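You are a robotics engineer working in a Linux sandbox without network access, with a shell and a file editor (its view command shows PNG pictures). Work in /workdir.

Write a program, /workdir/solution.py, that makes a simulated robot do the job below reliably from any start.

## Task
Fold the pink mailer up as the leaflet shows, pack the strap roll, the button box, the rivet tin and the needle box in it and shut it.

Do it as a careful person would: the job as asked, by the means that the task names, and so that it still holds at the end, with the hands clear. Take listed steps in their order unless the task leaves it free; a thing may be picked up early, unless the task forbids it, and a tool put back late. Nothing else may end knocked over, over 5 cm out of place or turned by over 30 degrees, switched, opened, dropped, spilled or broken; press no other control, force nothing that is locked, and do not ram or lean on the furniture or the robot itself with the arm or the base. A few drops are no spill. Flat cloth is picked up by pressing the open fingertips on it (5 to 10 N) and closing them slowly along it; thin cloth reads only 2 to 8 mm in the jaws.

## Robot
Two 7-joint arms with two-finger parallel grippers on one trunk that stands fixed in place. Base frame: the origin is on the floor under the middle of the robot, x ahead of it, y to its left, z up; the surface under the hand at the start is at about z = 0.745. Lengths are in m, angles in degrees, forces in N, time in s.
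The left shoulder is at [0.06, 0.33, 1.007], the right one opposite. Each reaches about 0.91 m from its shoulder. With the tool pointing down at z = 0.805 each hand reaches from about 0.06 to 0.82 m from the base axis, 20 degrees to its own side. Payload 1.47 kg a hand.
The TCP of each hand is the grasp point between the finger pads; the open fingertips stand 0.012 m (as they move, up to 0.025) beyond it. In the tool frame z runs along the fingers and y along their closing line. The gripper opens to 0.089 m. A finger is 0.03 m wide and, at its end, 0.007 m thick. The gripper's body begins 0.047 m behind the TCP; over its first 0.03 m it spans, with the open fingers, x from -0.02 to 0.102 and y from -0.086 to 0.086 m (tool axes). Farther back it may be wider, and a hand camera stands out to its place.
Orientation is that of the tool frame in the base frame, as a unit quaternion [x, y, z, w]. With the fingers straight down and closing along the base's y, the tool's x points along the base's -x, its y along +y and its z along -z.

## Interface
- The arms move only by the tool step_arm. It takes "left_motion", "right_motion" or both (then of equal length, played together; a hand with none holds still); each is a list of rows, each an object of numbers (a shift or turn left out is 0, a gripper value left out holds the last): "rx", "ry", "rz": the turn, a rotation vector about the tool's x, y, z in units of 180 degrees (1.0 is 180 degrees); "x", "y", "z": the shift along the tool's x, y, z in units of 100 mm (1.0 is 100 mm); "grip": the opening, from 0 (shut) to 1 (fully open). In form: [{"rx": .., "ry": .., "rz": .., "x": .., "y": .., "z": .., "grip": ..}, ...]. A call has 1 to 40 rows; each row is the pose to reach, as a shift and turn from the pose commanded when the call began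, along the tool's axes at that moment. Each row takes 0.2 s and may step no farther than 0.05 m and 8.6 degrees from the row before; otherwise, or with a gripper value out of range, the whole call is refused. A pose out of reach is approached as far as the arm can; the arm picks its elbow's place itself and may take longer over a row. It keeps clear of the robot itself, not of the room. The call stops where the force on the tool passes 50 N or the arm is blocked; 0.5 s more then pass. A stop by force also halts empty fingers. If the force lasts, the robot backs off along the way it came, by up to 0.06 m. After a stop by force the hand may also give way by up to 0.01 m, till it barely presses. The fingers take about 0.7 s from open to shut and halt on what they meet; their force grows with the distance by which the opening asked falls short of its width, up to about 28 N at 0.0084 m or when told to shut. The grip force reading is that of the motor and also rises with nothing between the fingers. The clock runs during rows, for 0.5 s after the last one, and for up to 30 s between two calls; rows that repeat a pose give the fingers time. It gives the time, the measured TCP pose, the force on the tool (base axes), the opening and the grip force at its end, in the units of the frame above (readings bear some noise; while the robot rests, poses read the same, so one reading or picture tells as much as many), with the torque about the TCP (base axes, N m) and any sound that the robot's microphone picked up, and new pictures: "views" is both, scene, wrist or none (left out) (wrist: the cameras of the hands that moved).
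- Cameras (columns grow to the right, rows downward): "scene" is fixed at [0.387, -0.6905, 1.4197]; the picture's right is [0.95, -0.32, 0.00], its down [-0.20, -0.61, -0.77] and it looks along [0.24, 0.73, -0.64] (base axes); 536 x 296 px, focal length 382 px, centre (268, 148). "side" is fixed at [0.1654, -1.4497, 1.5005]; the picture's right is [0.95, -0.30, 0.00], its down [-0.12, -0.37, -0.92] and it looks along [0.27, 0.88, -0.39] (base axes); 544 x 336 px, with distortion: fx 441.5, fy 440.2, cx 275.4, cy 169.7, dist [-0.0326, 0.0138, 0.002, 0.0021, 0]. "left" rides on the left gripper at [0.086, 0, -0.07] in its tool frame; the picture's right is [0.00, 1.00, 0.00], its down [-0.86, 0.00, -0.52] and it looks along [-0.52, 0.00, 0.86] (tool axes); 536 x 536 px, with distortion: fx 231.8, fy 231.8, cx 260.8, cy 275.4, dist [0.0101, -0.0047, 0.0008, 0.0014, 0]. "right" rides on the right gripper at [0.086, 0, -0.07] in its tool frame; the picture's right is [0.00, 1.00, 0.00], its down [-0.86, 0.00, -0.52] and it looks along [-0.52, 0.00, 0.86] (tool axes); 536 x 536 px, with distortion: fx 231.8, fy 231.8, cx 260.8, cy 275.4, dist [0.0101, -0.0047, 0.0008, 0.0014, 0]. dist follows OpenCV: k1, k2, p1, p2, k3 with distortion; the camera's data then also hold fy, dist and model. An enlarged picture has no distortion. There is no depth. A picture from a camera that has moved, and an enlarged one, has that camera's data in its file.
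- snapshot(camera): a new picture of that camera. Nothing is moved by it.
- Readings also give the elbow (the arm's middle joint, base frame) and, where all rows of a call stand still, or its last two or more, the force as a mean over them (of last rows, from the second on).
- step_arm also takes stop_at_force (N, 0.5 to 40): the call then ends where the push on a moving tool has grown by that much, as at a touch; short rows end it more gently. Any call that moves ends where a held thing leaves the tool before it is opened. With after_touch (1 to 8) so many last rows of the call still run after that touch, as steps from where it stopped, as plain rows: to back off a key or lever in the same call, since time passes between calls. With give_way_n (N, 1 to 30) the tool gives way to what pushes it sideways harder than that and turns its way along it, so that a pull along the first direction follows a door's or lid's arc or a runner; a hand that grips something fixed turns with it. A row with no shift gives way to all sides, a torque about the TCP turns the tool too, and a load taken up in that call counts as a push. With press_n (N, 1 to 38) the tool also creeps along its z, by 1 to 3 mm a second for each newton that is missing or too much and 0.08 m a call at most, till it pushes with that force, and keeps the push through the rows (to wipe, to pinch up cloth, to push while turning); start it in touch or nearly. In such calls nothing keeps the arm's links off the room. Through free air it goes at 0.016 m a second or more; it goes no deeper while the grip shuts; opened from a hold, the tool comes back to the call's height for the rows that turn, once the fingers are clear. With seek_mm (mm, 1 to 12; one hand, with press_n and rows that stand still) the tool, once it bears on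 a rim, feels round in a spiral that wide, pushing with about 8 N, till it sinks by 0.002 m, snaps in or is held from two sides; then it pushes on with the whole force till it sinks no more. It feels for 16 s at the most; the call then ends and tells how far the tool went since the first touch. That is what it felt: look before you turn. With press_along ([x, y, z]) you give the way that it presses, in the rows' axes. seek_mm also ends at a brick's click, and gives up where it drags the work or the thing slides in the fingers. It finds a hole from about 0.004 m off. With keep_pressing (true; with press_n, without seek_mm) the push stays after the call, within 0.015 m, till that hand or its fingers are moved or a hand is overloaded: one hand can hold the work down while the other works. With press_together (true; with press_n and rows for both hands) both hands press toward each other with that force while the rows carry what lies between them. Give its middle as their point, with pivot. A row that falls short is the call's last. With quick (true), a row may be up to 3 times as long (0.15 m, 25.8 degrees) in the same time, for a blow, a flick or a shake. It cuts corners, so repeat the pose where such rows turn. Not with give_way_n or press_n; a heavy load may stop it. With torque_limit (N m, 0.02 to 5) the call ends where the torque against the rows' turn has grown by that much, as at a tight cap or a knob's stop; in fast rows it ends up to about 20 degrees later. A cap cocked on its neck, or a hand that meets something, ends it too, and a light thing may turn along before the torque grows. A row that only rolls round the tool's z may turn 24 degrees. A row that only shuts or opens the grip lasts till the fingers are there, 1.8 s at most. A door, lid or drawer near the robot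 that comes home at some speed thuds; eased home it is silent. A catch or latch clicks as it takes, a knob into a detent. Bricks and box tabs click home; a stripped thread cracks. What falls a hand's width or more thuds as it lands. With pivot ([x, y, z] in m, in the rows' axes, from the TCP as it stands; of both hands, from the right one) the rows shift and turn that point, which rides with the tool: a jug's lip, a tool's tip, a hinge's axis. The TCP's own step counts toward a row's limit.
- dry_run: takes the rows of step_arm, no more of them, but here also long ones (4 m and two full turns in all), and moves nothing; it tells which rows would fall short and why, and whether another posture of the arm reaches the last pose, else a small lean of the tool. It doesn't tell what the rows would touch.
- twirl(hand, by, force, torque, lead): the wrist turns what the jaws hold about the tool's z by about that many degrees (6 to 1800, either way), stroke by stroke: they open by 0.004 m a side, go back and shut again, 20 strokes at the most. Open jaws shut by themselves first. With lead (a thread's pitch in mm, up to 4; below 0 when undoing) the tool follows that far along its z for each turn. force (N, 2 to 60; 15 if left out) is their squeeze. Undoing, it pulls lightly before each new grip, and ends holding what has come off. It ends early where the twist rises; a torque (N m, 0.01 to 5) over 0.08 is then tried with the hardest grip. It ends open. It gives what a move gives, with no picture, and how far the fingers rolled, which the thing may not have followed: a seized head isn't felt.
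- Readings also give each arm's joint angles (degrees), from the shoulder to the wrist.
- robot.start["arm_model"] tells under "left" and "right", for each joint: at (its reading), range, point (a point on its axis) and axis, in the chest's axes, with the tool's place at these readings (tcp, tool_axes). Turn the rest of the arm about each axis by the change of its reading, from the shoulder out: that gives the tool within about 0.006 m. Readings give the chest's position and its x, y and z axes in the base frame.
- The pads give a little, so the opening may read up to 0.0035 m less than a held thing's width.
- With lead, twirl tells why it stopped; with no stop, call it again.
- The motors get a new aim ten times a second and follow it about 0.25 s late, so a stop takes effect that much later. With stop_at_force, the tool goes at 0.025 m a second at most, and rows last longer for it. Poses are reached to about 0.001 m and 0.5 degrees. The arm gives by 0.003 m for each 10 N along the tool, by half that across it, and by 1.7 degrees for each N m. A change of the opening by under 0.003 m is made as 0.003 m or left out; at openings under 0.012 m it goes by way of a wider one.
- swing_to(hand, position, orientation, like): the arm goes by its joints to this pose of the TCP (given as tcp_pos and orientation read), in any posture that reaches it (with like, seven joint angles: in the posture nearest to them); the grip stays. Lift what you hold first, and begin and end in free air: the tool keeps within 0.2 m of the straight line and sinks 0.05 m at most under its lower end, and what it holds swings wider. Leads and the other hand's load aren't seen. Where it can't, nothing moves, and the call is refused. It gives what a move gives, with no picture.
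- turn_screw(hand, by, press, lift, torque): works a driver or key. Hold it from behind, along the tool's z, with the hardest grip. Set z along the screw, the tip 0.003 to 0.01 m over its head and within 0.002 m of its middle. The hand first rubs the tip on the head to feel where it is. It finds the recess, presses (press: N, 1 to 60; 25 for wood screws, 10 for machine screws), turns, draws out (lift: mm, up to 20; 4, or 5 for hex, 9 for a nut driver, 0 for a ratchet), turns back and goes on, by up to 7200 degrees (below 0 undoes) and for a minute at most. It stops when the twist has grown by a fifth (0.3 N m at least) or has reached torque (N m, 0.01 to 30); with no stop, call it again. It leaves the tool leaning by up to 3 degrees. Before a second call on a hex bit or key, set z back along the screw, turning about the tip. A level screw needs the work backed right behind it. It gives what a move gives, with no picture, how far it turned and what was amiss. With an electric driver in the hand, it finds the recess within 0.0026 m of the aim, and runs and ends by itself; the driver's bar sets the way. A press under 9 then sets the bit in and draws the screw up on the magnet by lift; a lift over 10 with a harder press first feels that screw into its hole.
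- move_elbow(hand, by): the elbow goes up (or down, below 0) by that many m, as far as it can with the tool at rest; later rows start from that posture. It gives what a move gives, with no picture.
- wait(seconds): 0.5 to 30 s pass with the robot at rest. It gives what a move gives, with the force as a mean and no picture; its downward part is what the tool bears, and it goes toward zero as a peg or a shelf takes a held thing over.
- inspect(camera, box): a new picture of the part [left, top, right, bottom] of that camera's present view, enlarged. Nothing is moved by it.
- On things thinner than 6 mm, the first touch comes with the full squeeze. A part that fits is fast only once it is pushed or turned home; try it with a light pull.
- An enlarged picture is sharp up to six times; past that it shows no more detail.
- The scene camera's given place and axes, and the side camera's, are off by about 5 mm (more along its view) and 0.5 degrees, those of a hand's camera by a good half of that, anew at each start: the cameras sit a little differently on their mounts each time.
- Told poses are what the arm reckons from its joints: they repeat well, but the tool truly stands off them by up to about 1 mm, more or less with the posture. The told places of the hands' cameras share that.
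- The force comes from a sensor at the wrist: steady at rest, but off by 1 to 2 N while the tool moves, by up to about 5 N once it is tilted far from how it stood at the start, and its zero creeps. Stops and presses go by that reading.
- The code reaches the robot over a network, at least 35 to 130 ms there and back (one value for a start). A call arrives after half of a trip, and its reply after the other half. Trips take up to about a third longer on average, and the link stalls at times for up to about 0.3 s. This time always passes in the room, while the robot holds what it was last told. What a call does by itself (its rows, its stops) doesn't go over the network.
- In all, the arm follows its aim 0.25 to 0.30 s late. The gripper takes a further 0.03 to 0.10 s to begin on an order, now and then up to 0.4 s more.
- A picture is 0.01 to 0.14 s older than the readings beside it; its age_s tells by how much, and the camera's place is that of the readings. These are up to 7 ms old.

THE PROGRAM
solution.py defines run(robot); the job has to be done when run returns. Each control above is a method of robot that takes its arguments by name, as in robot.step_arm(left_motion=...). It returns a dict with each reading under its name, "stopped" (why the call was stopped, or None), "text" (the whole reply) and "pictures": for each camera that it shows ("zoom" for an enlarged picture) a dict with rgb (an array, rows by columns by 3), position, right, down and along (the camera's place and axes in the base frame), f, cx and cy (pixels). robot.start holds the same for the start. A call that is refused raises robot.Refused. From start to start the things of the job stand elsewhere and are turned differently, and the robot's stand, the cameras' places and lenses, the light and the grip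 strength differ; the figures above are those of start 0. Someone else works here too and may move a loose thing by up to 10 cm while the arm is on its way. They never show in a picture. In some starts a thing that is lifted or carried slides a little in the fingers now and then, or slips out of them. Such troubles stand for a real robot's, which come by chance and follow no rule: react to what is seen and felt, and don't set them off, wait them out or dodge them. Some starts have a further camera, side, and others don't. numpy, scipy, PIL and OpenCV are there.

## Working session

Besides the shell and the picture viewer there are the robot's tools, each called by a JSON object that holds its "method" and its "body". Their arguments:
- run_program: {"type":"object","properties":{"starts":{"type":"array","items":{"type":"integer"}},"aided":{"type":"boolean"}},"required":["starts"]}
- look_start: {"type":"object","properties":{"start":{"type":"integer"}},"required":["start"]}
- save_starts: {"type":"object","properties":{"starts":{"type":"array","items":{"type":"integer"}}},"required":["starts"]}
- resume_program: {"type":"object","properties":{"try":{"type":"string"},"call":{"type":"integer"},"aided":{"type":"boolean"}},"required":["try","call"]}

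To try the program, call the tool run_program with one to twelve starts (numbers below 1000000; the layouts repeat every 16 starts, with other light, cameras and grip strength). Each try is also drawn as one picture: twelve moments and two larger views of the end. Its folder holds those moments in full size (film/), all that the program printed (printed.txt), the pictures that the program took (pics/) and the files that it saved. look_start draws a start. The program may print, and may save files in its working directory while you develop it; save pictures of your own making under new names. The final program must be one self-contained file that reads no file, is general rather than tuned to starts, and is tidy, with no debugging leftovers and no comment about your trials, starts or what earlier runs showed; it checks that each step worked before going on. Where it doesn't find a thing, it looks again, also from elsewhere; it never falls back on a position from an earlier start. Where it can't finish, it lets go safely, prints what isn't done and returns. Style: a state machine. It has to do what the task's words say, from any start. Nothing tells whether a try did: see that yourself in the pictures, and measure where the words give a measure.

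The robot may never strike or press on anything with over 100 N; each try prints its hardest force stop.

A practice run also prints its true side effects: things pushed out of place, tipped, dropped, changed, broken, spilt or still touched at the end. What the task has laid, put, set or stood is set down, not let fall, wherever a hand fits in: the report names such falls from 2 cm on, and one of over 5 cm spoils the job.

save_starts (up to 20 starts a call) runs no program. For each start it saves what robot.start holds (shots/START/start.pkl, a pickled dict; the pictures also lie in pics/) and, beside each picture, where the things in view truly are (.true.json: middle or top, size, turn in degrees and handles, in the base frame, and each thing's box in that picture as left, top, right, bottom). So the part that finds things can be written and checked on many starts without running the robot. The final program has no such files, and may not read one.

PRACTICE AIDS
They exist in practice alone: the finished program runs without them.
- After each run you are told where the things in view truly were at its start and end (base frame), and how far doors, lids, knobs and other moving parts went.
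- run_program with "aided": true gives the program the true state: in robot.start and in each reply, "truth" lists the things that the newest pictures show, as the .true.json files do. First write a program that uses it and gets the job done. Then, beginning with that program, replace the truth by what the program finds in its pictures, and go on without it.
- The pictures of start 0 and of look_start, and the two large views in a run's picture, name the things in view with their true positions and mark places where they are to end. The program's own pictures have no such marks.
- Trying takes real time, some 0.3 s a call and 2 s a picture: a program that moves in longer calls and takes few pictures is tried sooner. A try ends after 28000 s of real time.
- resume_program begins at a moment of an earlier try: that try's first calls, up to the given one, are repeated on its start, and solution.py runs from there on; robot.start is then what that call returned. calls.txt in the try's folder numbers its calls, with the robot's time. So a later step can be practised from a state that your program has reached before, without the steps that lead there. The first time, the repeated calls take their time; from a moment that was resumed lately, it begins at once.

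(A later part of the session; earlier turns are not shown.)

```bash
cd /workdir; ls; ls dev; wc -l dev/*.py; cat dev/job2.py
```

```text
dev
pics
runs
shots
solution.py
start0
base.py
cam.py
clear.py
dbg.py
errs.py
exp1.py
fake.py
fakehooks.py
fall.sh
ftrace.py
ikwall.py
ikwall2.py
j6.py
job1.py
job2.py
kin.py
lg.sh
mk.sh
mont.py
off.py
old
res.py
rig.py
seat.py
see.py
see2.py
sk1.py
sk2.py
sk3.py
spy.py
spy2.py
t1.py
t10.py
t2.py
t3.py
t4.py
t5.py
t6.py
t7.py
t8.py
t9.py
vw.py
    54 dev/base.py
    16 dev/cam.py
    62 dev/clear.py
    88 dev/dbg.py
    10 dev/errs.py
     0 dev/exp1.py
   100 dev/fake.py
     1 dev/fakehooks.py
     9 dev/ftrace.py
    28 dev/ikwall.py
    21 dev/ikwall2.py
     8 dev/j6.py
   173 dev/job1.py
   707 dev/job2.py
    41 dev/kin.py
    18 dev/mont.py
    20 dev/off.py
     9 dev/res.py
   208 dev/rig.py
    19 dev/seat.py
   316 dev/see.py
    49 dev/see2.py
    70 dev/sk1.py
    18 dev/sk2.py
    35 dev/sk3.py
    23 dev/spy.py
     8 dev/spy2.py
    26 dev/t1.py
    18 dev/t10.py
    70 dev/t2.py
    32 dev/t3.py
     2 dev/t4.py
    13 dev/t5.py
     8 dev/t6.py
    29 dev/t7.py
    16 dev/t8.py
    19 dev/t9.py
    25 dev/vw.py
  2369 total


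# ---------------------------------------------------------------- the job

STEPS = {"survey": "finding the flat mailer", "front_wall": "raising the front wall", "place": "creasing the front wall",
         "back_wall": "raising the back wall", "ears": "turning the ears in", "flaps": "raising the side flaps",
         "sides": "rolling the side walls over", "pack": "packing", "check_contents": "checking the contents",
         "wings": "folding the lid's wings", "tuck": "folding the tuck flap", "shut": "shutting the lid"}
TRIES = 5
LOOKOUT = (-55, 175, 135, 40, 165)      # from where a hand watches the mailer: u, v, z, opening and roll
LEAN = 25                               # the holder leans out of the other hand's way


class Job:
    """Each state is a method that returns the name of the next one, or raises Trouble."""

    def __init__(self, robot):
        self.robot, self.rig = robot, Rig(robot)
        self.model, self.tables = {}, {}            # the mailer and the cameras as last seen; the table's colour in each camera
        self.loose, self.doubtful = [], []          # creases fitted at every look, and those that a step has just worked on
        self.goal, self.worker = None, 1            # where to fold, and the hand that does the one-sided steps
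        self.holder, self.held = None, None         # the hand on the front wall, and where it holds the mailer
        self.lean = LEAN
        self.curled = {}                            # for each side flap that was rolled, the number of clicks heard before
        self.rolled, self.winged = [], []           # the sides whose walls and wings are done
        self.spots, self.packed = {}, []            # where the items were last seen, and which of them are in
        self.item, self.taken = None, None          # the item at hand, and where it was picked up
        self.pending, self.troubles = None, []

    @property
    def box(self):
        return Frame(self.model["x"], self.model["y"], self.model["yaw"])

    # ---- looking

    def view(self, s, hide=()):
        hand = HANDS[s]
        picture = self.robot.snapshot(camera=hand)["pictures"][hand]
        other = arm_balls(self.rig.measured(-s), 1000 * self.rig.read(-s, "elbow")) + list(hide)
        view = View(hand, picture, self.rig.measured(s), self.tables.get(hand), other).mount(self.model)
        self.tables[hand] = view.table
        return view

    def look(self, *sides):
        """Brings the model up to date from the cameras of these hands."""
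        things = [(self.box.point([*ITEMS[name].place, 12]), max(ITEMS[name].size) / 2 + 6) for name in self.packed]
        things += [(self.rig.aim[self.rig.carrier].p - 25 * UP, 45)] if self.rig.carrier else []
        views = [self.view(s, things) for s in sides]
        model = refit(views, self.model, self.loose, self.doubtful)
        self.seen(views, model)  # dbg
        if mismatch(views, model) > .25:
            raise Trouble("the mailer does not look as it should")
        self.model, self.doubtful = model, []
        return views

    def expect(self, angles):
        """Notes the angles at which creases should end; the next look tests them."""
        self.model.update(angles)
        self.loose += [name for name in angles if name not in self.loose]
        self.doubtful += [name for name in angles if name not in self.doubtful]

    def fix(self, angles):
        """Notes the angles of creases that can't move any more."""
        self.model.update(angles)
        self.loose = [name for name in self.loose if name not in angles]
        self.doubtful = [name for name in self.doubtful if name not in angles]

    def inside(self, spot):
        return spot is not None and np.all(np.abs(self.box.local(spot.origin)[:2]) < [60, 88])

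    # ---- getting about

    def hover(self, s, u, v, z, width, roll):
        return self.box.pose(s, [u, v, z], leaning(roll=roll), width)

    def lookout(self, s):
        return self.hover(s, *LOOKOUT)

    def sidelong(self, s):
        """From where a hand sees the lid and its flaps in profile."""
        return self.box.pose(s, [0, 200, 190], leaning(40, 0, 180), 0)

    def aside(self, s):
        return self.box.pose(s, [-20, 215, 110], leaning(45, 0, 180), 0)

    def gate(self, s, pose):
        """This pose, moved to the free space beside the box through which a hand passes between box and tray."""
        return Pose(self.box.point([-50, 235, 135], s), pose.R, pose.width)

    def fly(self, s, *poses):
        """A brisk move through downward poses."""
        self.rig.travel({s: [step for a, b in zip((self.rig.aim[s], *poses), poses) for step in unwound(s, a, b)]})

    def park(self, s):
        """Brings a hand to its lookout, round the lid."""
        if np.linalg.norm(self.rig.aim[s].p - self.lookout(s).p) > 15:
            self.fly(s, self.gate(s, self.rig.aim[s]), self.gate(s, self.lookout(s)), self.lookout(s))

    def spread(self, x, y, z):
        """Both hands look down from either side of a place, with the arms in an easy posture."""
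        poses = {s: Frame(x, y, 0).pose(s, [0, 150, z], leaning(roll=15), JAW) for s in HANDS}
        for s in sorted(HANDS, key=lambda s: -s * y):
            self.rig.swing(s, poses[s].shifted([0, 60 * s, 50]))
        self.rig.travel({s: [pose] * 2 for s, pose in poses.items()})

    # ---- holding the mailer

    def pinched(self, s):
        """Whether there is one layer of card between the pads."""
        return 1.5 < self.rig.measured(s).width < 5.5

    def grip(self, wall=88, width=0, reach=35):
        return wall_grip(self.held, self.holder, self.lean, wall, width, reach)

    def hold(self, s, lean=LEAN, watch=LOOKOUT, stray=40):
        """One hand pinches the front wall from above while the other watches, and draws a mailer that has strayed to the work place."""
        rig = self.rig
        if (self.holder, self.lean) == (s, lean) and self.pinched(s):
            rig.travel({-s: [self.hover(-s, *watch)] * 2})
        else:
            self.release()
            above = wall_grip(self.box, s, lean, 88, 40, 110)
            rig.travel({s: [self.hover(s, -70, 180, 140, 40, 90), above, above], -s: [self.hover(-s, *watch)]})
            self.look(-s)
            wall = self.model["front"]
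            rig.go(s, *[wall_grip(self.box, s, lean, wall, 40, reach) for reach in (85, 35)])
            self.pinch_front(s, lean, wall)
        self.look(-s)
        flap_ends = [(0, 230, 0), (0, -230, 0)]
        if np.abs(self.box.point(flap_ends) - self.goal.point(flap_ends)).max() > stray:
            self.held = self.goal
            self.model.update(x=self.goal.origin[0], y=self.goal.origin[1], yaw=self.goal.yaw)
            rig.move({s: [self.grip()], -s: [self.hover(-s, *watch)]}, step=20, swing=5)
            self.look(-s)

    def pinch_front(self, s, lean, wall):
        self.rig.go(s, *[wall_grip(self.box, s, lean, wall, width, 35) for width in (22, 12, 0, 0)])
        if not self.pinched(s):
            raise Trouble("the front wall is not between the pads")
        self.holder, self.held, self.lean = s, self.box, lean
        self.model["front"] = 88
        self.rig.go(s, self.grip())

    def release(self):
        """Eases the front wall to where it stands by itself, and lets go of it."""
        if self.holder:
            rest = self.model["front"] = 88 if self.rolled else 80
            s, way = self.holder, [self.grip(rest, width) for width in (0, 34, 34)] + [self.grip(rest, 34, 110)]
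            self.holder = None
            self.rig.go(s, *way)

    # ---- finding the blank and raising its front wall

    def survey(self):
        for x in (None, 460, 560, 380):
            if x:
                self.spread(x, 0, 280)
            self.tables = {}
            views = [self.view(s) for s in HANDS]
            found = find_blank(views)
            if found:
                break
        else:
            raise Trouble("the flat mailer is not in sight")
        self.model = fit(views, found, ["x", "y", "yaw"], (8, 4, 4))
        self.spread(self.model["x"] + 25, self.model["y"], 200)
        steady = self.look(*HANDS)
        views += steady
        for roll in (90, 165):
            before = self.box.origin
            self.rig.travel({s: [self.hover(s, -55, 175, 135, 40, roll)] * 2 for s in HANDS})
            views += self.look(*HANDS)
            steady = views[-2:] + (steady if np.linalg.norm(self.box.origin - before) < 15 else [])
        for hand in HANDS.values():
            self.model = calibrate([view for view in steady if view.hand == hand], self.model)
        self.seen(steady[:2], self.model)  # dbg
        self.say("mounts " + str([round(float(self.model[h + " " + n]), 1) for h in HANDS.values() for n in MOUNT]))  # dbg
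        views = [view.mount(self.model) for view in views]
        self.spots = {name: find_item(views, item)[0] for name, item in ITEMS.items()}
        edge = find_table_edge(views)
        self.goal = work_place(self.model, edge, find_tray_rims(views, edge))
        self.say("goal %s %s" % (self.goal.origin, edge))  # dbg
        self.worker = 1 if self.goal.origin[1] > 45 else -1
        self.expect({"front": 0})
        return "front_wall"

    def front_wall(self):
        """Raises the front wall while the other hand holds the floor down, and takes it in the jaws."""
        rig, s = self.rig, -self.worker
        if self.model["front"] > 60:
            return "place"
        rig.travel({-s: [floor_presser(self.box, -s, 110)] * 2, s: [self.hover(s, -100, 110, 130, 76, 70)]})
        self.look(s)
        rig.move({s: [wall_lifter(self.box, s, 0, 8, rise) for rise in (70, 30, 6)], -s: [floor_presser(self.box, -s, z) for z in (80, 40, 9)]})
        level = self.feel_table(s)
        for lifts in range(6):
            self.press_floor(-s)
            if self.model["front"] > 14:
                break
            if lifts:
                rig.go(s, *[wall_lifter(self.box, s, 0, 8, rise) for rise in (30, 6, level)])
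            self.lift_edge(s, level)
            self.look(s)
        box, wall = self.box, self.model["front"]
        if wall <= 14:
            raise Trouble("the front wall keeps slipping off the finger")
        self.expect({"front": 88})
        ready = wall_raiser(box, s, wall, wall, 9)
        rig.go(s, ready.shifted(40 * UP), ready, *[wall_raiser(box, s, a, wall) for a in (wall, *span(wall, 88, 6))])
        self.pinch_front(s, LEAN, 88)
        rig.go(-s, rig.aim[-s].shifted(12 * UP), rig.aim[-s].shifted(90 * UP - 60 * s * box.R[:, 1]))
        self.look(-s)
        return "place"

    def feel_table(self, s):
        """Sets the near fingertip firmly on the table before the front wall's edge; tells how much higher than reckoned it is then."""
        rig = self.rig
        idle = rig.force(s)[2]
        for depth in (2, 3.5, 5):
            rig.go(s, *[wall_lifter(self.box, s, 0, 8, -depth)] * 2, step=3)
            if rig.force(s)[2] - idle > 1.5:
                break
        level = rig.measured(s).p[2] - wall_lifter(self.box, s, 0).p[2]
        self.say("level %.1f" % level)  # dbg
        if level > 1.6:
            raise Trouble("the finger did not reach the table beside the front wall")
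        level -= 1.2
        rig.go(s, wall_lifter(self.box, s, 0, 8, level))
        return level

    def press_floor(self, s):
        """One hand presses the floor down with shut fingers, and draws it towards the robot so that a push from there won't shift it."""
        rig, wanted = self.rig, self.box.R @ [5.5, 0, 27]
        if rig.force(s)[2] < 3 and not rig.go(s, floor_presser(self.box, s, -4), step=3, stop_at_force=3):
            raise Trouble("the floor was not felt")
        for give in (.5, .4, .4, .4):
            missing = wanted - rig.force(s)
            if np.linalg.norm(missing) > 2:
                rig.go(s, rig.aim[s].shifted(-give * missing - .2 * missing[2] * self.box.R[:, 0]), step=3)

    def lift_edge(self, s, level):
        """Presses a pad on the cut edge of the front wall and carries that edge up by friction, so that the crease begins to set."""
        rig, box, wall = self.rig, self.box, 0
        inward, sideways = box.R[:, 0], box.R[:, 1]
        rig.press(s, inward, 11.5, [wall_lifter(box, s, 0, gap, level) for gap in (4, *[2] * 8)])
        self.say("edge " + str(((rig.aim[s].p - wall_lifter(box, s, 0).p) @ box.R).round(1)) + str((rig.force(s) @ box.R).round(1)))  # dbg
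        if -rig.force(s) @ inward < 5:
            raise Trouble("the front wall's edge was not felt")
        self.expect({"front": 15})
        for angles in ([1, 3, 5, 7.5, 10], [12.5, 15, 17.5, 20, 23, 26], [30, 34, 38, 42, 46, 50]):
            if np.linalg.norm(rig.force(s)) > 3:
                drift = .5 * (rig.force(s) @ sideways) * sideways
                offset = rig.aim[s].p + drift - wall_lifter(box, s, wall).p
                middle, wall = (wall + angles[-1]) / 2, angles[-1]
                rig.press(s, cos(middle) * inward - sin(middle) * UP, 11.5, [wall_lifter(box, s, a).shifted(offset) for a in angles])
        rig.go(s, rig.aim[s].shifted(-45 * inward), self.hover(s, -100, 70, 110, 76, 90))

    def place(self):
        """Draws the blank by its front wall to where it is to be folded, and bends that wall far past upright."""
        rig, s = self.rig, -self.worker
        self.hold(s, watch=(40, 215, 150, 40, 170), stray=4)
        rig.go(s, *map(self.grip, span(88, 134, 6)), slack=12)
        rig.wait(4)
        rig.go(s, *map(self.grip, span(134, 88, 8)))
        if not self.pinched(s):
            raise Trouble("the front wall slipped out of the jaws")
        return "back_wall"

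    # ---- the back wall and the ears

    def back_wall(self):
        """Takes a back ear in the jaws and folds the wall far past upright by it."""
        rig, s = self.rig, self.worker
        if self.model.get("back", 0) > 72:
< truncated lines 365-513 >
...ner side to the floor, then presses on its top, till the tabs click."""
        rig, box = self.rig, self.box
        for squeezes in range(4):
            if squeezes:
                rig.go(s, *[side_finger(box, s, 75, z, 0, 28) for z in (8, 8, 15)])
            rig.go(s, *[side_finger(box, s, 99.5 - width, 15, 0, width) for width in (26, 22, 18, 14)], *[side_clamp(box, s, 15)] * 3)
            self.say("squeezed w %.1f" % rig.measured(s).width)  # dbg
            if not 13 < rig.measured(s).width < 30:
                break
        if rig.measured(s).width > 13:
            raise Trouble("a side wall can't be squeezed shut")
        box = box.moved(0, np.clip(.7 * rig.force(s) @ box.R[:, 1], -3, 3))
        rig.go(s, side_clamp(box, s, 15), *[side_clamp(box, s, z, lean=-5) for z in (8, 2, 2, 2)], step=1.5)
        self.say("dragged")  # dbg
        rig.go(s, *[side_clamp(box, s, 6, width) for width in (16, 26, 34, 34)], side_clamp(box, s, 85, 34),
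               *[side_clamp(box, s, z) for z in (85, 85, 70, 65, 62)])
        rig.press(s, -UP, 27, [side_clamp(box, s, 62)] * 8)
        self.say("pressed")  # dbg
        if rig.clicks == self.curled[s]:
            raise Trouble("the tabs of a side wall do not click in")

    # ---- packing

    def pack(self):
        self.item = next((name for name in ITEMS if name not in self.packed), None)
        return "fetch" if self.item else "check_contents"

    def peek(self):
        """A picture of the inside of the box."""
        s = self.worker
        for hand in HANDS:
            self.park(hand)
        self.fly(s, self.hover(s, -40, 150, 140, 0, 90), self.hover(s, -15, 60, 140, 0, 90))
        view = self.view(s)
        self.fly(s, self.hover(s, -40, 150, 140, 0, 90), self.lookout(s))
        return view

    def search(self, name):
        """Looks for an item from several places over both sides of the table, then in the box."""
        for u, v, roll in ((60, 300, 45), (-60, 230, 90), (160, 330, 100), (-40, 260, 0)):
            for s in HANDS:
                self.fly(s, self.gate(s, self.rig.aim[s]), self.hover(s, u, v, 200, JAW, roll))
            spot, error = find_item([self.view(s) for s in HANDS], ITEMS[name])
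            if error < 4.5:
                return spot
        return find_item([self.peek()], ITEMS[name], TABLE + CARD)[0]

    def fetch(self):
        """Comes down on an item, looking again on the way, and lifts it."""
        rig, name, item = self.rig, self.item, ITEMS[self.item]
        spot = self.spots.pop(name, None) or self.search(name)
        if not spot:
            raise Trouble(f"the {name} is not in sight")
        if self.inside(spot):
            self.packed.append(name)
            return "pack"
        s = 1 if self.box.local(spot.origin)[1] > 0 else -1
        self.park(-s)
        route = [self.gate(s, rig.aim[s])] if self.box.local(rig.aim[s].p, s)[1] < 230 else []
        for rise in (120, 55, 55, 55):
            yaw = s * 40 if item.round else s * ((s * spot.yaw + item.roll - 20) % 180 + 20 - item.roll)
            aimed = Frame(*spot.origin[:2], yaw, TRAY)
            self.fly(s, *route, item_grip(item, aimed, s, rise, 20))
            spot, error = find_item([self.view(s)], item)
            self.say("item %s %s e %.1f" % (name, spot and (spot.origin.round(1), round(spot.yaw)), error) + str([t["centre"] for t in rig.reply.get("truth", []) if t["name"] == name]))  # dbg
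            if not spot:
                raise Trouble(f"the {name} is no longer where it was")
            route = []
            if np.linalg.norm(spot.origin - aimed.origin) > 25:
                route = [rig.aim[s].shifted((120 - rise) * UP)]
            elif rise < 120 and error < 3:
                break
        spot = self.taken = Frame(*spot.origin[:2], yaw if item.round else yaw + (spot.yaw - yaw + 90) % 180 - 90, TRAY)
        rig.go(s, item_grip(item, spot, s, 24, 20))
        if rig.go(s, item_grip(item, spot, s, 0, 20), step=5, stop_at_force=5) and rig.aim[s].p[2] > item_grip(item, spot, s, 5, 20).p[2]:
            raise Trouble(f"a finger came down on something beside the {name}")
        rig.go(s, *[item_grip(item, spot, s, 0, gap) for gap in (13, 7, 2, None, None)])
        rig.carrier = s
        self.check_grip()
        rig.go(s, item_grip(item, spot, s, 105))
        self.check_grip()
        return "stow"

    def gripped(self):
        return -7 < self.rig.measured(self.rig.carrier).width - ITEMS[self.item].width < 4

    def check_grip(self):
        if not self.gripped():
            raise Trouble(f"the {self.item} is not in the jaws")

    def stow(self):
        """Carries the item round the lid and sets it down on the floor by touch, a little aside if it meets a neighbour."""
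        rig, s, item = self.rig, self.rig.carrier, ITEMS[self.item]

        def spot(du=0, dv=0):
            return Frame(*self.box.point([item.place[0] + du, item.place[1] + dv, 0])[:2], self.box.yaw, TABLE + CARD)
        back = min(12 - item.place[0], 0)
        self.fly(s, self.gate(s, item_grip(item, spot(), s)))
        self.check_grip()
        self.look(-s)
        rig.go(s, item_grip(item, spot(back - 10), s, 100), item_grip(item, spot(back), s, 72))
        if rig.go(s, item_grip(item, spot(back), s, 42), item_grip(item, spot(), s, 26), step=5, stop_at_force=7):
            raise Trouble(f"the {self.item} caught on the way into the box")
        for shift in ((0, 0), (-5, 0), (5, 0), (0, -6), (0, 6), (0, 0)):
            rise = self.lower(spot(*shift))
            if rise < 10:
                break
        self.check_grip()
        self.packed.append(self.item)
        self.let_down(spot(*shift), rise)
        rig.go(s, item_grip(item, spot(back - 10), s, 110, 8))
        self.fly(s, self.gate(s, rig.aim[s]))
        return "pack"

    def lower(self, spot):
        """Lowers the item in the jaws till it touches; tells how high above the spot that is."""
        rig, s, item = self.rig, self.rig.carrier, ITEMS[self.item]
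        rig.go(s, item_grip(item, spot, s, 26))
        rig.go(s, item_grip(item, spot, s, -4), step=4, stop_at_force=3)
        self.say("set down %.1f w %.1f" % (rig.measured(s).p[2] - item_grip(item, spot, s).p[2], rig.measured(s).width))  # dbg
        return max(rig.measured(s).p[2] - item_grip(item, spot, s).p[2], 0)

    def let_down(self, spot, rise):
        """Opens the jaws from an item that stands on something, and lifts them off it."""
        s, item, self.rig.carrier = self.rig.carrier, ITEMS[self.item], None
        self.rig.go(s, *[item_grip(item, spot, s, rise, gap) for gap in (None, 0, 4, 8, 8)], item_grip(item, spot, s, rise + 30, 8))

    def check_contents(self):
        """An item that doesn't show in the box is fetched again if it shows anywhere else."""
        view = self.peek()
        for name, item in ITEMS.items():
            spot, error = find_item([view], item, TABLE + CARD)  # dbg
            self.say("in box %s %s %.1f" % (name, spot and self.box.local(spot.origin).round(1), error) + str([self.box.local(1000 * np.array(t["centre"])).round() for t in self.rig.reply.get("truth", []) if t["name"] == name]))  # dbg
            if not self.inside(find_item([view], item, TABLE + CARD)[0]):
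                spot = self.spots[name] = self.search(name)
                if spot and not self.inside(spot):
                    self.packed.remove(name)
                    raise Trouble(f"the {name} is not in the box")
        for s in HANDS:
            self.park(s)
        self.look(*HANDS)
        return "wings"

    # ---- the lid

    def wings(self):
        """Folds each wing of the lid almost flat on to it, so that it stays square."""
        rig = self.rig
        for s in (self.worker, -self.worker):
            if s not in self.winged:
                self.hold(-s)
                box, name = self.box, HANDS[s] + " wing"
                ready = wing_folder(box, s, 0, 14)
                rig.travel({s: [self.hover(s, -20, 215, 140, 14, 100), ready.shifted(box.R @ [0, 60 * s, 10])]})
                self.expect({name: 93})
                rig.move({s: [ready, *[wing_folder(box, s, a) for a in (*span(0, 90, 10), *span(90, 168, 8))]],
                          -s: [self.grip().shifted(-2 * UP)]})
                rig.wait(3)
                self.say("wing over w %.1f" % rig.measured(s).width)  # dbg
                rig.go(s, *[wing_folder(box, s, a, 6) for a in span(168, 90, 13)], wing_folder(box, s, 90, 70))
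                rig.travel({s: [self.hover(s, -20, 215, 140, 40, 100), self.sidelong(s)]})
                self.look(s, -s)
                if self.model[name] < 80:
                    raise Trouble("a wing is not folded")
                self.winged.append(s)
                self.fix({name: 93})
        return "tuck"

    def tuck(self):
        """Pinches the tuck flap from the side and rolls it forwards, which creases both it and the lid."""
        rig, s = self.rig, self.worker
        self.release()
        rig.travel({-s: [self.hover(-s, -55, 215, 150, 0, 150), self.sidelong(-s)], s: [self.sidelong(s)]})
        self.look(s, -s)
        box, start = self.box, np.array([self.model.get("lid", 0), self.model.get("tuck", 0)])
        bent, rest = np.array([55, 85]), np.array([32, 48])
        rig.travel({s: [self.hover(s, -20, 215, 170, 40, 220), tuck_grip(box, s, *start, 40, 150)]})
        rig.go(s, *[tuck_grip(box, s, *start, width) for width in (40, 22, 12, 0, 0)])
        if not self.pinched(s):
            raise Trouble("the tuck flap is not between the pads")
        self.expect(dict(zip(("lid", "tuck"), rest)))
        rig.go(s, *[tuck_grip(box, s, *start + t * (bent - start)) for t in span(0, 1, .05)])
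        rig.wait(3)
        rig.go(s, *[tuck_grip(box, s, *bent + t * (rest - bent)) for t in span(0, 1, .125)], *[tuck_grip(box, s, *rest, 24, v) for v in (58, 58, 150)])
        rig.travel({s: [self.sidelong(s)]})
        self.look(s, -s)
        if self.model["tuck"] < 25:
            raise Trouble("the tuck flap is not creased")
        return "shut"

    def shut(self):
        """One hand backs the box while the other bends the tuck flap in behind the front wall and presses the lid down."""
        rig, s = self.rig, self.worker
        box, lid, tuck = self.box.moved(-3, 0), self.model["lid"], self.model["tuck"]
        if lid < 66:
            approach = [tuck_driver(box, s, lid, tuck, gap=gap) for gap in (38, 25, 15, 8, 2)]
            steps = ((40, 52), (48, 56), (53, 70), (55, 88), (57, 109, 3, 74), (63, 111, 10, 62), (70, 107, 20, 50))
            drive = [tuck_driver(box, s, max(angle, min(lid, 55)), *step, gap=-3) for angle, *step in steps]
        else:
            approach, drive = [lid_presser(box, s, lid, 80, 20, 54, gap) for gap in (60, 30, 15, 8, 4)], []
        drive += [lid_presser(box, s, *step) for step in ((75, 80, 20, 54), (80, 85, 16, 58), (86, 88, 13, 58), (95, 90, 13, 58)) if step[0] > lid]
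        behind = box_backer(box, -s, 28).shifted(box.R @ [0, -50 * s, 50])
        rig.travel({-s: [self.hover(-s, 60, 200, 130, 0, 180), behind], s: [self.hover(s, -40, 175, 215, 80, 120), approach[0]]})
        rig.move({-s: [box_backer(box, -s, gap) for gap in (16, 9, 4, 0)], s: approach[1:]})
        self.expect({"lid": 90, "tuck": 90})
        if rig.go(s, *drive, step=4, stop_at_force=22):
            raise Trouble("something is in the lid's way")
        self.say("pressed lid")  # dbg
        rig.wait(10)
        rig.move({s: [lid_presser(box, s, 90, 90, 13, 58, gap) for gap in (5, 15, 80)], -s: [behind]})
        rig.travel({hand: [self.hover(hand, -20, 215, 170, 0, 150), self.sidelong(hand)] for hand in HANDS})
        rig.wait(3)
        self.look(*HANDS)
        if self.model["lid"] < 84:
            raise Trouble("the lid does not stay shut")
        rig.travel({hand: [self.hover(hand, -70, 230, 200, 40, 165)] for hand in HANDS})
        print("The mailer is folded, packed and shut.")
        return "done"

    # ---- setbacks

    def setback(self, state):
        """The state that follows a trouble: each step, and the packing of each item, is tried a few times."""
        if state != "recover":
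            self.pending = state if state in STEPS and state != "check_contents" else "pack"
        self.troubles.append((self.pending, self.item))
        if self.troubles.count(self.troubles[-1]) >= TRIES:
            return "give_up"
        return "survey" if self.pending == "survey" else "recover"

    def recover(self):
        """Lets go of everything and looks afresh."""
        self.let_go()
        self.rig.travel({s: [self.sidelong(s) if self.winged else self.lookout(s)] for s in HANDS})
        self.doubtful = list(self.loose)
        self.look(*HANDS)
        return self.pending

    def let_go(self):
        """Puts back what is carried and draws both hands clear, the holder last."""
        rig = self.rig
        if rig.carrier and self.gripped():
            s, item = rig.carrier, ITEMS[self.item]
            if self.box.local(rig.aim[s].p, s)[1] < 235:
                rig.go(s, rig.aim[s].shifted(self.box.R @ [-12, 0, max(TABLE + 125 - rig.aim[s].p[2], 0)]))
                self.fly(s, self.gate(s, rig.aim[s]))
            self.fly(s, item_grip(item, self.taken, s, 105))
            self.let_down(self.taken, self.lower(self.taken))
            self.spots[self.item] = self.taken
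        rig.carrier = None
        for s in sorted(HANDS, key=lambda s: s == self.holder):
            if s == self.holder:
                self.release()
            self.withdraw(s)

    def withdraw(self, s):
        """Opens a little, backs off along the fingers and goes to free air beside the box."""
        rig, now, free = self.rig, self.rig.measured(s), self.hover(s, -55, 260, 180, 40, 110)
        rig.resync(s)
        opened = now.shifted(0, min(now.width + 12, JAW) if now.width > 1.5 else 0)
        away = np.clip(TABLE + 200 - now.p[2], 0, 75) if now.R[2, 2] < -.5 else 75
        rig.go(s, opened, opened, opened.shifted(-away * now.R[:, 2]), slack=np.inf)
        rig.go(s, Pose(free.p, upright(now), opened.width), slack=np.inf)
        rig.swing(s, free)

    def give_up(self):
        try:
            if self.goal:
                self.let_go()
        except (Trouble, self.robot.Refused) as trouble:
            print(f"The hands could not be drawn clear: {trouble}")
        left = list(STEPS)[list(STEPS).index(self.pending):]
        unpacked = ", ".join(name for name in ITEMS if name not in self.packed)
        print("Not done: " + "; ".join(f"packing the {unpacked}" if step == "pack" and unpacked else STEPS[step] for step in left) + ".")
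        return "done"


def run(robot):
    job, state = Job(robot), "survey"
    while state != "done":
        try:
            state = getattr(job, state)()
        except (Trouble, robot.Refused) as trouble:
            print(f"{state}: {trouble}")
            state = job.setback(state)
```

```bash
cd /workdir; cat dev/job1.py; cat dev/rig.py
```

```text
# ---------------------------------------------------------------- hand poses
# All are written for the left hand; s is +1 for it and -1 for the right, e is -1 at the front wall and +1 at the back.

WALLS = {-1: "front", 1: "back"}


def leaning(lean=0, tilt=0, roll=0):
    """Fingers down, with the wrist leant outwards and tilted towards the robot, after a roll of the camera inwards."""
    return turn("y", -tilt) @ turn("x", -lean) @ turn("z", roll) @ DOWN


def floor_presser(box, s, z):
    return box.pose(s, [42, -9, z + 3.3], leaning(28, roll=180), 0)


def wall_lifter(box, s, wall, gap=0, rise=0, width=76):
    """The near pad of the open jaws against the front wall's edge."""
    v, lean, tilt = (np.interp(wall, [45, 88], ends) for ends in ([28, 45], [0, 25], [6, 3.5]))
    return box.pose(s, [-61.5 - 62.5 * cos(wall) - CARD / 2 * sin(wall) - gap, v, 62.5 * sin(wall) + rise], leaning(lean, tilt, 90), width, 1)


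def wall_raiser(box, s, wall, start, gap=0):
    """The same pad, reaching down behind the edge of a wall that stood at the angle start, as the jaws close in on it."""
    depth = np.interp(wall, [start, start + 15, 88], [min(16, 62.5 * sin(start) - 3), 16, 26])
    return wall_lifter(box, s, wall, gap, -depth, np.interp(wall, [20, 42, 88], [76, 50, 30]))


def wall_grip(box, s, lean, wall, width, reach):
    """Jaws from above on the front wall."""
    return box.pose(s, [-61.5 - reach * cos(wall), 45, CARD / 2 + reach * sin(wall)], leaning(lean, 90 - wall, 90), width)


def ear_grip(box, s, wall, ear, width=0, under=True):
    """Jaws slantwise on the corner of the back wall's ear; when open, the lower pad lies against it."""
    up_wall, off_wall = np.array([cos(wall), 0, sin(wall)]), np.array([-sin(wall), 0, cos(wall)])
    outward = np.array([0, 1.0, 0])
    along, normal = cos(ear) * outward + sin(ear) * off_wall, cos(ear) * off_wall - sin(ear) * outward
    z = -(cos(35) * along + sin(35) * up_wall)
    R = np.column_stack([np.cross(normal, z), normal, z])
    offset = max(width - CARD, 0) / 2 if under else 0
    return box.pose(s, np.array([61.5, 95, CARD / 2]) + 34 * (up_wall + along) + offset * normal, R, width)


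def wall_folder(box, s, wall, width=0):
    """The grip that swings the back wall; the ear is bent so that the hand stays clear of table and card."""
    return ear_grip(box, s, wall, np.interp(wall, [0, 30, 90, 145], [50, 35, 10, -22]), width)


def ear_pusher(box, s, e, wall, ear, gap=0):
    """Shut fingers, reaching in from the side under the lid's wing, against the outside of an ear."""
    R = turn("z", np.interp(ear, [40, 150], [0, 30 if e > 0 else 0])) @ leaning(58, 0, 180)
    normal, along = np.array([e * cos(ear), sin(ear), 0]), np.array([-e * sin(ear), cos(ear), 0])
    off = np.abs(normal @ R[:, :2]) @ [15, 7] + CARD / 2 + gap
    hinge = np.array([e * (62.5 + 27 * cos(wall)), 95, 27])
    return box.pose(s, hinge + np.interp(ear, [0, 90, 168], [32, 36, 38 if e > 0 else 31]) * along + off * normal, R, 0)


def wing_pusher(box, s, wall, gap=0, v=112):
    """Shut fingers, reaching in from the side, against the back of the upright lid's wing."""
    return box.pose(s, [61.5 + 142 * cos(wall) + 17 + gap, v, 142 * sin(wall)], leaning(58, 0, 180), 0)


def side_chain(outer, top, inner, reach):
    """Place (v, z) on the outside of a side flap, that far along its inner wall."""
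    way = lambda a: np.array([cos(a), sin(a)])
    return [98, CARD / 2] + 63 * way(outer) + 7 * way(outer + top) + reach * way(outer + top + inner) + CARD / 2 * way(outer + top + inner - 90)


def side_finger(box, s, v, z, lean, width):
    """The inner pad's end at (v, z), near the front wall; the closer in it works, the more it tilts its camera off the lid."""
    tilt = np.interp(v, [140, 190], [12, 0])
    return box.pose(s, [np.interp(v, [160, 205], [-31, -50]), v, z + 15 * sin(tilt)], leaning(lean, tilt, 180), width, 1)


def side_straddler(box, s, v, z, lean, width):
    """Jaws astride a side flap, with the outer pad's end at (v, z)."""
    return side_finger(box, s, v - width * cos(lean), z + width * sin(lean), lean, width)


def side_scoop(box, s, edge, lean, depth, width=0):
    """The back of the inner finger under the side flap's edge, with its tip that much beyond it."""
    v, z = edge - depth * np.array([sin(lean), cos(lean)]) + (7 + depth / 8) * np.array([cos(lean), -sin(lean)])
    return side_finger(box, s, v, z, lean, width)


def side_roller(box, s, outer, top, inner, reach, lean=20, width=52):
    """The inner fingertip on the outside of the inner wall: first its back corner touches, then its pad."""
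    back = np.interp(outer + top + inner + lean, [165, 185], [7, 0])
    return side_finger(box, s, *side_chain(outer, top, inner, reach) + back * np.array([cos(lean), -sin(lean)]), lean, width)


def side_lifter(box, s, outer):
    """The scoop under the edge of a side flap that stands at this angle."""
    return side_scoop(box, s, side_chain(outer, 7, 7, 60), np.interp(outer, [20, 60], [35, 22]), 26, np.interp(outer, [25, 60], [0, 52]))


def side_rise(box, s, start):
    return [side_lifter(box, s, a) for a in span(start, 58, 5)] + [side_roller(box, s, a, 8, 8, 36) for a in (62, 66, 70, 74, 78, 82, 86, 90)]


def side_clamp(box, s, z, width=0, lean=0):
    """Jaws from above, centred on a rolled side wall."""
    return side_finger(box, s, 94.5 - width / 2, z, lean, width)


def item_grip(item, spot, s, rise=0, gap=None):
    """Jaws round an item that stands at this spot, with the fingertips just clear of the ground; shut on it if no gap is given."""
    R = leaning(item.lean * s * np.sign(item.place[1]), item.tilt, item.roll)
    z = 2.5 + np.abs(R[2, :2]) @ [15, item.width / 2 + 7] + rise
    pose = spot.pose(s, [0, 0, z], R, min(item.width + (gap or 0), JAW))
    return Pose(pose.p, pose.R, 0) if gap is None else pose


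def lid_chain(lid, tuck, along_lid, along_tuck=None):
    """Point on the outside of the lid, or of its tuck flap, and the outward normal there."""
    way = lambda a: np.array([-sin(a), 0, cos(a)])
    normal = way(lid - 90 if along_tuck is None else lid + tuck - 90)
    return [62.3, 0, 64.5] + along_lid * way(lid) + (along_tuck or 0) * way(lid + tuck) + CARD / 2 * normal, normal


def wing_folder(box, s, wing, gap=0):
    """Jaws from the side: the near fingertip sweeps the wing round while the far finger backs the upright lid."""
    R = leaning(70, 0, 90)
    way, normal = np.array([-sin(wing), cos(wing), 0]), np.array([cos(wing), sin(wing), 0])
    reach, give = np.interp(wing, [110, 155], [45, 35]), np.interp(wing, [0, 20, 105, 135], [0, 5, 5, 0])
    tip = [63.5, 87, 113] + reach * way + (np.abs(normal @ R[:, :2]) @ [15, 3.5] + CARD / 2 + gap - give) * normal + [3.5, 0, 0]
    return box.pose(s, tip, R, max(65 + np.interp(wing, [95, 125], [6, 0]) - tip[0], 14 if wing < 90 else 0), 1)


def tuck_grip(box, s, lid, tuck, width=0, v=58):
    """Level jaws from the side on the tuck flap, with the camera towards its crease."""
    point, normal = lid_chain(lid, tuck, 120, 28)
    R = np.column_stack([np.cross(normal, [0, -1, 0]), normal, [0, -1, 0]])
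    return box.pose(s, point - CARD / 2 * normal + [0, v, 0], R, width)


def box_backer(box, s, gap=0):
    """Shut fingers behind the middle of the back wall."""
    return box.pose(s, [74.5 + gap, 5, 40], leaning(35, -25, 180), 0)


def tuck_driver(box, s, lid, tuck, tilt=0, width=80, gap=0):
    """Open jaws astride the lid's front crease, with the near fingertip on the outside of the tuck flap."""
    point, normal = lid_chain(lid, tuck, 120, 31)
    R = leaning(0, tilt, 90)
    return box.pose(s, point + gap * normal - np.interp(lid + tuck - tilt, [80, 100], [7, 0]) * R[:, 1], R, width, 1)


def lid_presser(box, s, lid, reach, tilt, width, gap=0):
    """The same jaws with the far fingertip on top of the lid."""
    point, normal = lid_chain(lid, 0, reach)
    return box.pose(s, point + gap * normal, leaning(0, tilt, 90), width, -1)


def roll_of(s, pose):
    """How far the camera is rolled inwards, within the range that the wrist can turn through."""
    return (np.degrees(np.arctan2(-s * pose.R[1, 0], -pose.R[0, 0])) + 60) % 360 - 60


def unwound(s, start, goal):
    """Poses from one downward pose to another that roll the way the wrist can."""
    rolls = [roll_of(s, pose) for pose in (start, goal)]
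    a, b = [Pose(pose.p, turn("z", -s * roll) @ pose.R, pose.width) for pose, roll in zip((start, goal), rolls)]
    steps = [(t, a.toward(b, t)) for t in span(0, 1, 1 / (1 + abs(rolls[1] - rolls[0]) // 60))]
    return [Pose(pose.p, turn("z", s * np.interp(t, [0, 1], rolls)) @ pose.R, pose.width) for t, pose in steps]


def upright(pose):
    """The nearest orientation with the fingers straight down."""
    axis = np.cross(pose.R[:, 2], -UP)
    return Rotation.from_rotvec(axis / (np.linalg.norm(axis) + 1e-9) * np.arccos(np.clip(-pose.R[2, 2], -1, 1))).as_matrix() @ pose.R
import re

import numpy as np
import cv2
from scipy.optimize import least_squares
from scipy.spatial.transform import Rotation

# Lengths are in mm and angles in degrees unless a name says otherwise.
HANDS = {1: "left", -1: "right"}
DOWN = np.diag([-1.0, 1.0, -1.0])       # fingers down, closing along v, camera towards the robot
HALF_TURN = np.diag([-1.0, -1.0, 1.0])
UP = np.array([0.0, 0.0, 1.0])
JAW = 88.8
TABLE = 745.0
CARD = 3.0
ELBOW_UP = [20, 0, 0, 120, 0, 65, -140]  # joint angles of an easy posture over the table


def sin(a):
    return np.sin(np.radians(a))


def cos(a):
    return np.cos(np.radians(a))


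def turn(axis, a):
    return Rotation.from_euler(axis, a, degrees=True).as_matrix()


def span(a, b, step):
    """Evenly spaced values after a, up to and including b."""
    return np.linspace(a, b, int(np.ceil(abs(b - a) / step - 1e-6)) + 1)[1:]


def tip_length(width):
    """How far the fingertips stand beyond the TCP at this opening."""
    return np.interp(width / JAW, [0, .1, .2, .35, .5, .62, .75, .88, 1], [24.1, 24.8, 25.1, 24.9, 23.7, 22.1, 19.6, 16.4, 12.3])


class Pose:
    """TCP place and axes in the base frame, and the opening."""

    def __init__(self, p, R, width):
        self.p, self.R, self.width = np.array(p, float), R, float(width)

    def shifted(self, d, width=None):
        return Pose(self.p + d, self.R, self.width if width is None else width)

    def toward(self, other, t):
        rotvec = Rotation.from_matrix(self.R.T @ other.R).as_rotvec()
        return Pose(self.p + t * (other.p - self.p), self.R @ Rotation.from_rotvec(t * rotvec).as_matrix(),
                    self.width + t * (other.width - self.width))

    def angle_to(self, other):
        return np.degrees(Rotation.from_matrix(self.R.T @ other.R).magnitude())


class Frame:
    """The mailer's floor: u towards the lid, v to the left, z up from the table."""

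    def __init__(self, x, y, yaw, z=TABLE):
        self.origin, self.yaw, self.R = np.array([x, y, z], float), yaw, turn("z", yaw)

    def point(self, p, side=1):
        return self.origin + (np.asarray(p, float) * [1, side, 1]) @ self.R.T

    def moved(self, u, v):
        return Frame(*self.point([u, v, 0])[:2], self.yaw, self.origin[2])

    def local(self, p, side=1):
        return ((np.asarray(p, float) - self.origin) @ self.R) * [1, side, 1]

    def pose(self, side, tip, R, width, pad=0, across=0):
        """Pose that puts a fingertip point at tip; written for the left hand, mirrored for the right.

        pad is +1 or -1 for the end of that finger's pad and 0 for the point between the two."""
        mirror = np.diag([1.0, side, 1.0])
        tcp = np.asarray(tip, float) - R @ [across, pad * width / 2, tip_length(width)]
        return Pose(self.point(tcp, side), self.R @ mirror @ R @ mirror, width)


class Trouble(Exception):
    """A step did not turn out as it should."""


class Rig:
    """Turns lists of poses into step_arm rows and keeps track of what was commanded."""

    def __init__(self, robot):
        self.robot = robot
        self.reply = robot.start
        self.aim = {s: self.measured(s) for s in HANDS}
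        self.unsure = {s: False for s in HANDS}
        self.clicks = 0
        self.carrier = None         # the hand that carries an item
        self.shoulder = 1000 * np.add(robot.start["arm_model"]["left"]["point"][0], robot.start["chest position"])

    def read(self, side, name):
        return np.array(self.reply[HANDS[side] + "_" + name], float)

    def measured(self, side):
        return Pose(1000 * self.read(side, "tcp_pos"), Rotation.from_quat(self.read(side, "orientation")).as_matrix(),
                    1000 * self.read(side, "width"))

    def force(self, side):
        return self.read(side, "contact_force")

    def resync(self, side):
        now = self.measured(side)
        self.aim[side] = Pose(now.p, now.R, self.aim[side].width)

    def dense(self, side, waypoints, step, swing):
        poses, last = [], self.aim[side]
        for goal in waypoints:
            count = max(1, np.linalg.norm(goal.p - last.p) / step, last.angle_to(goal) / swing)
            poses += [last.toward(goal, t) for t in span(0, 1, 1 / np.ceil(count))]
            last = goal
        return poses

    def rows(self, side, poses):
        start, rows = self.aim[side], []
        for pose in poses:
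            shift = start.R.T @ (pose.p - start.p) / 100
            rotvec = Rotation.from_matrix(start.R.T @ pose.R).as_rotvec() / np.pi
            values = [*shift, *rotvec, np.clip(pose.width / JAW, 0, 1)]
            rows.append(dict(zip(("x", "y", "z", "rx", "ry", "rz", "grip"), map(float, values))))
        return rows

    def call(self, chunk, options):
        """One step_arm call; tells what kept it from its last row, if anything."""
        self.reply = self.robot.step_arm(**{HANDS[s] + "_motion": self.rows(s, poses) for s, poses in chunk.items()}, **options)
        self.clicks += self.reply["text"].count("click")
        short = self.reply["stopped"] or " ".join(line for line in self.reply["text"].split("\n") if "out of reach" in line)
        self.aim.update({s: poses[-1] for s, poses in chunk.items()})
        for s in HANDS if self.reply["stopped"] else chunk:
            if short or "press_n" in options:
                self.resync(s)
                self.unsure[s] = True
            elif self.unsure[s] and np.linalg.norm(self.force(s)) < 1.5:
                self.resync(s)
                self.unsure[s] = False
        if short and "stop_at_force" not in options and "left the" not in short: print("   SHORT", short[:170], [self.read(s, "joint angles").round() for s in HANDS], [self.force(s) for s in HANDS])  # dbg
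        return short

    def raise_elbow(self, side):
        """Raises an elbow that has sagged to either side, since a wall may stand close by."""
        shoulder = self.shoulder * [1, side, 1]
        way = (self.aim[side].p - 260 * self.aim[side].R[:, 2] - shoulder)[:2]
        if abs(np.linalg.det([way / np.linalg.norm(way), (1000 * self.read(side, "elbow") - shoulder)[:2]])) > 35:
            self.reply = self.robot.move_elbow(hand=HANDS[side], by=.3)

    def swing(self, side, pose, like=ELBOW_UP):
        self.reply = self.robot.swing_to(hand=HANDS[side], position=(pose.p / 1000).tolist(),
                                         orientation=Rotation.from_matrix(pose.R).as_quat().tolist(), like=like)
        self.resync(side)

    def unwind(self, side):
        """In free air, undoes the twist that a shoulder gathers while its upper arm stands upright."""
        self.raise_elbow(side)
        joints = self.read(side, "joint angles").tolist()
        if abs(joints[2]) > 45:
            self.swing(side, self.aim[side], [joints[0] + joints[2], 0, 0, *joints[3:]])

    def plan(self, paths, step, swing):
        todo = {s: self.dense(s, way, step, swing) for s, way in paths.items()}
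        length = max(map(len, todo.values()))
        return {s: poses + poses[-1:] * (length - len(poses)) for s, poses in todo.items()}, length

    def move(self, paths, step=45, swing=8.3, slack=6, **options):
        """Plays {side: waypoints}. With stop_at_force it tells whether something was touched."""
        if swing > 8.6:
            options["quick"] = True
        for _ in range(12):
            todo, length = self.plan(paths, step, swing)
            done = 40
            short = self.call({s: poses[:done] for s, poses in todo.items()}, options)
            if "as much as was asked" in short:
                return True
            if "passed its limit" in short or "blocked" in short:
                raise Trouble("a hand ran into something")
            if "left the tool" in short:
                if self.carrier in paths:
                    raise Trouble("the item slipped out of the jaws")
                done = int(re.search(r"row (\d+)", short).group(1)) - 1
            if done >= length:
                if short and any(np.linalg.norm(self.aim[s].p - poses[-1].p) > slack or self.aim[s].angle_to(poses[-1]) > 1.5 * slack
                                 for s, poses in todo.items()):
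                    raise Trouble("a pose is out of reach")
                return False
            paths = {s: poses[done:] for s, poses in todo.items()}
        raise Trouble("a move kept being stopped")

    def go(self, side, *waypoints, **options):
        return self.move({side: waypoints}, **options)

    def travel(self, paths):
        """A brisk move through free air, with the elbows up."""
        for s in paths:
            self.raise_elbow(s)
        self.move(paths, step=60, swing=18, slack=25)

    def press(self, side, direction, newtons, waypoints, **options):
        along = [float(x) for x in self.aim[side].R.T @ direction]
        self.go(side, *waypoints, press_n=newtons, press_along=along, slack=np.inf, **options)

    def wait(self, seconds):
        self.reply = self.robot.wait(seconds=seconds)
```

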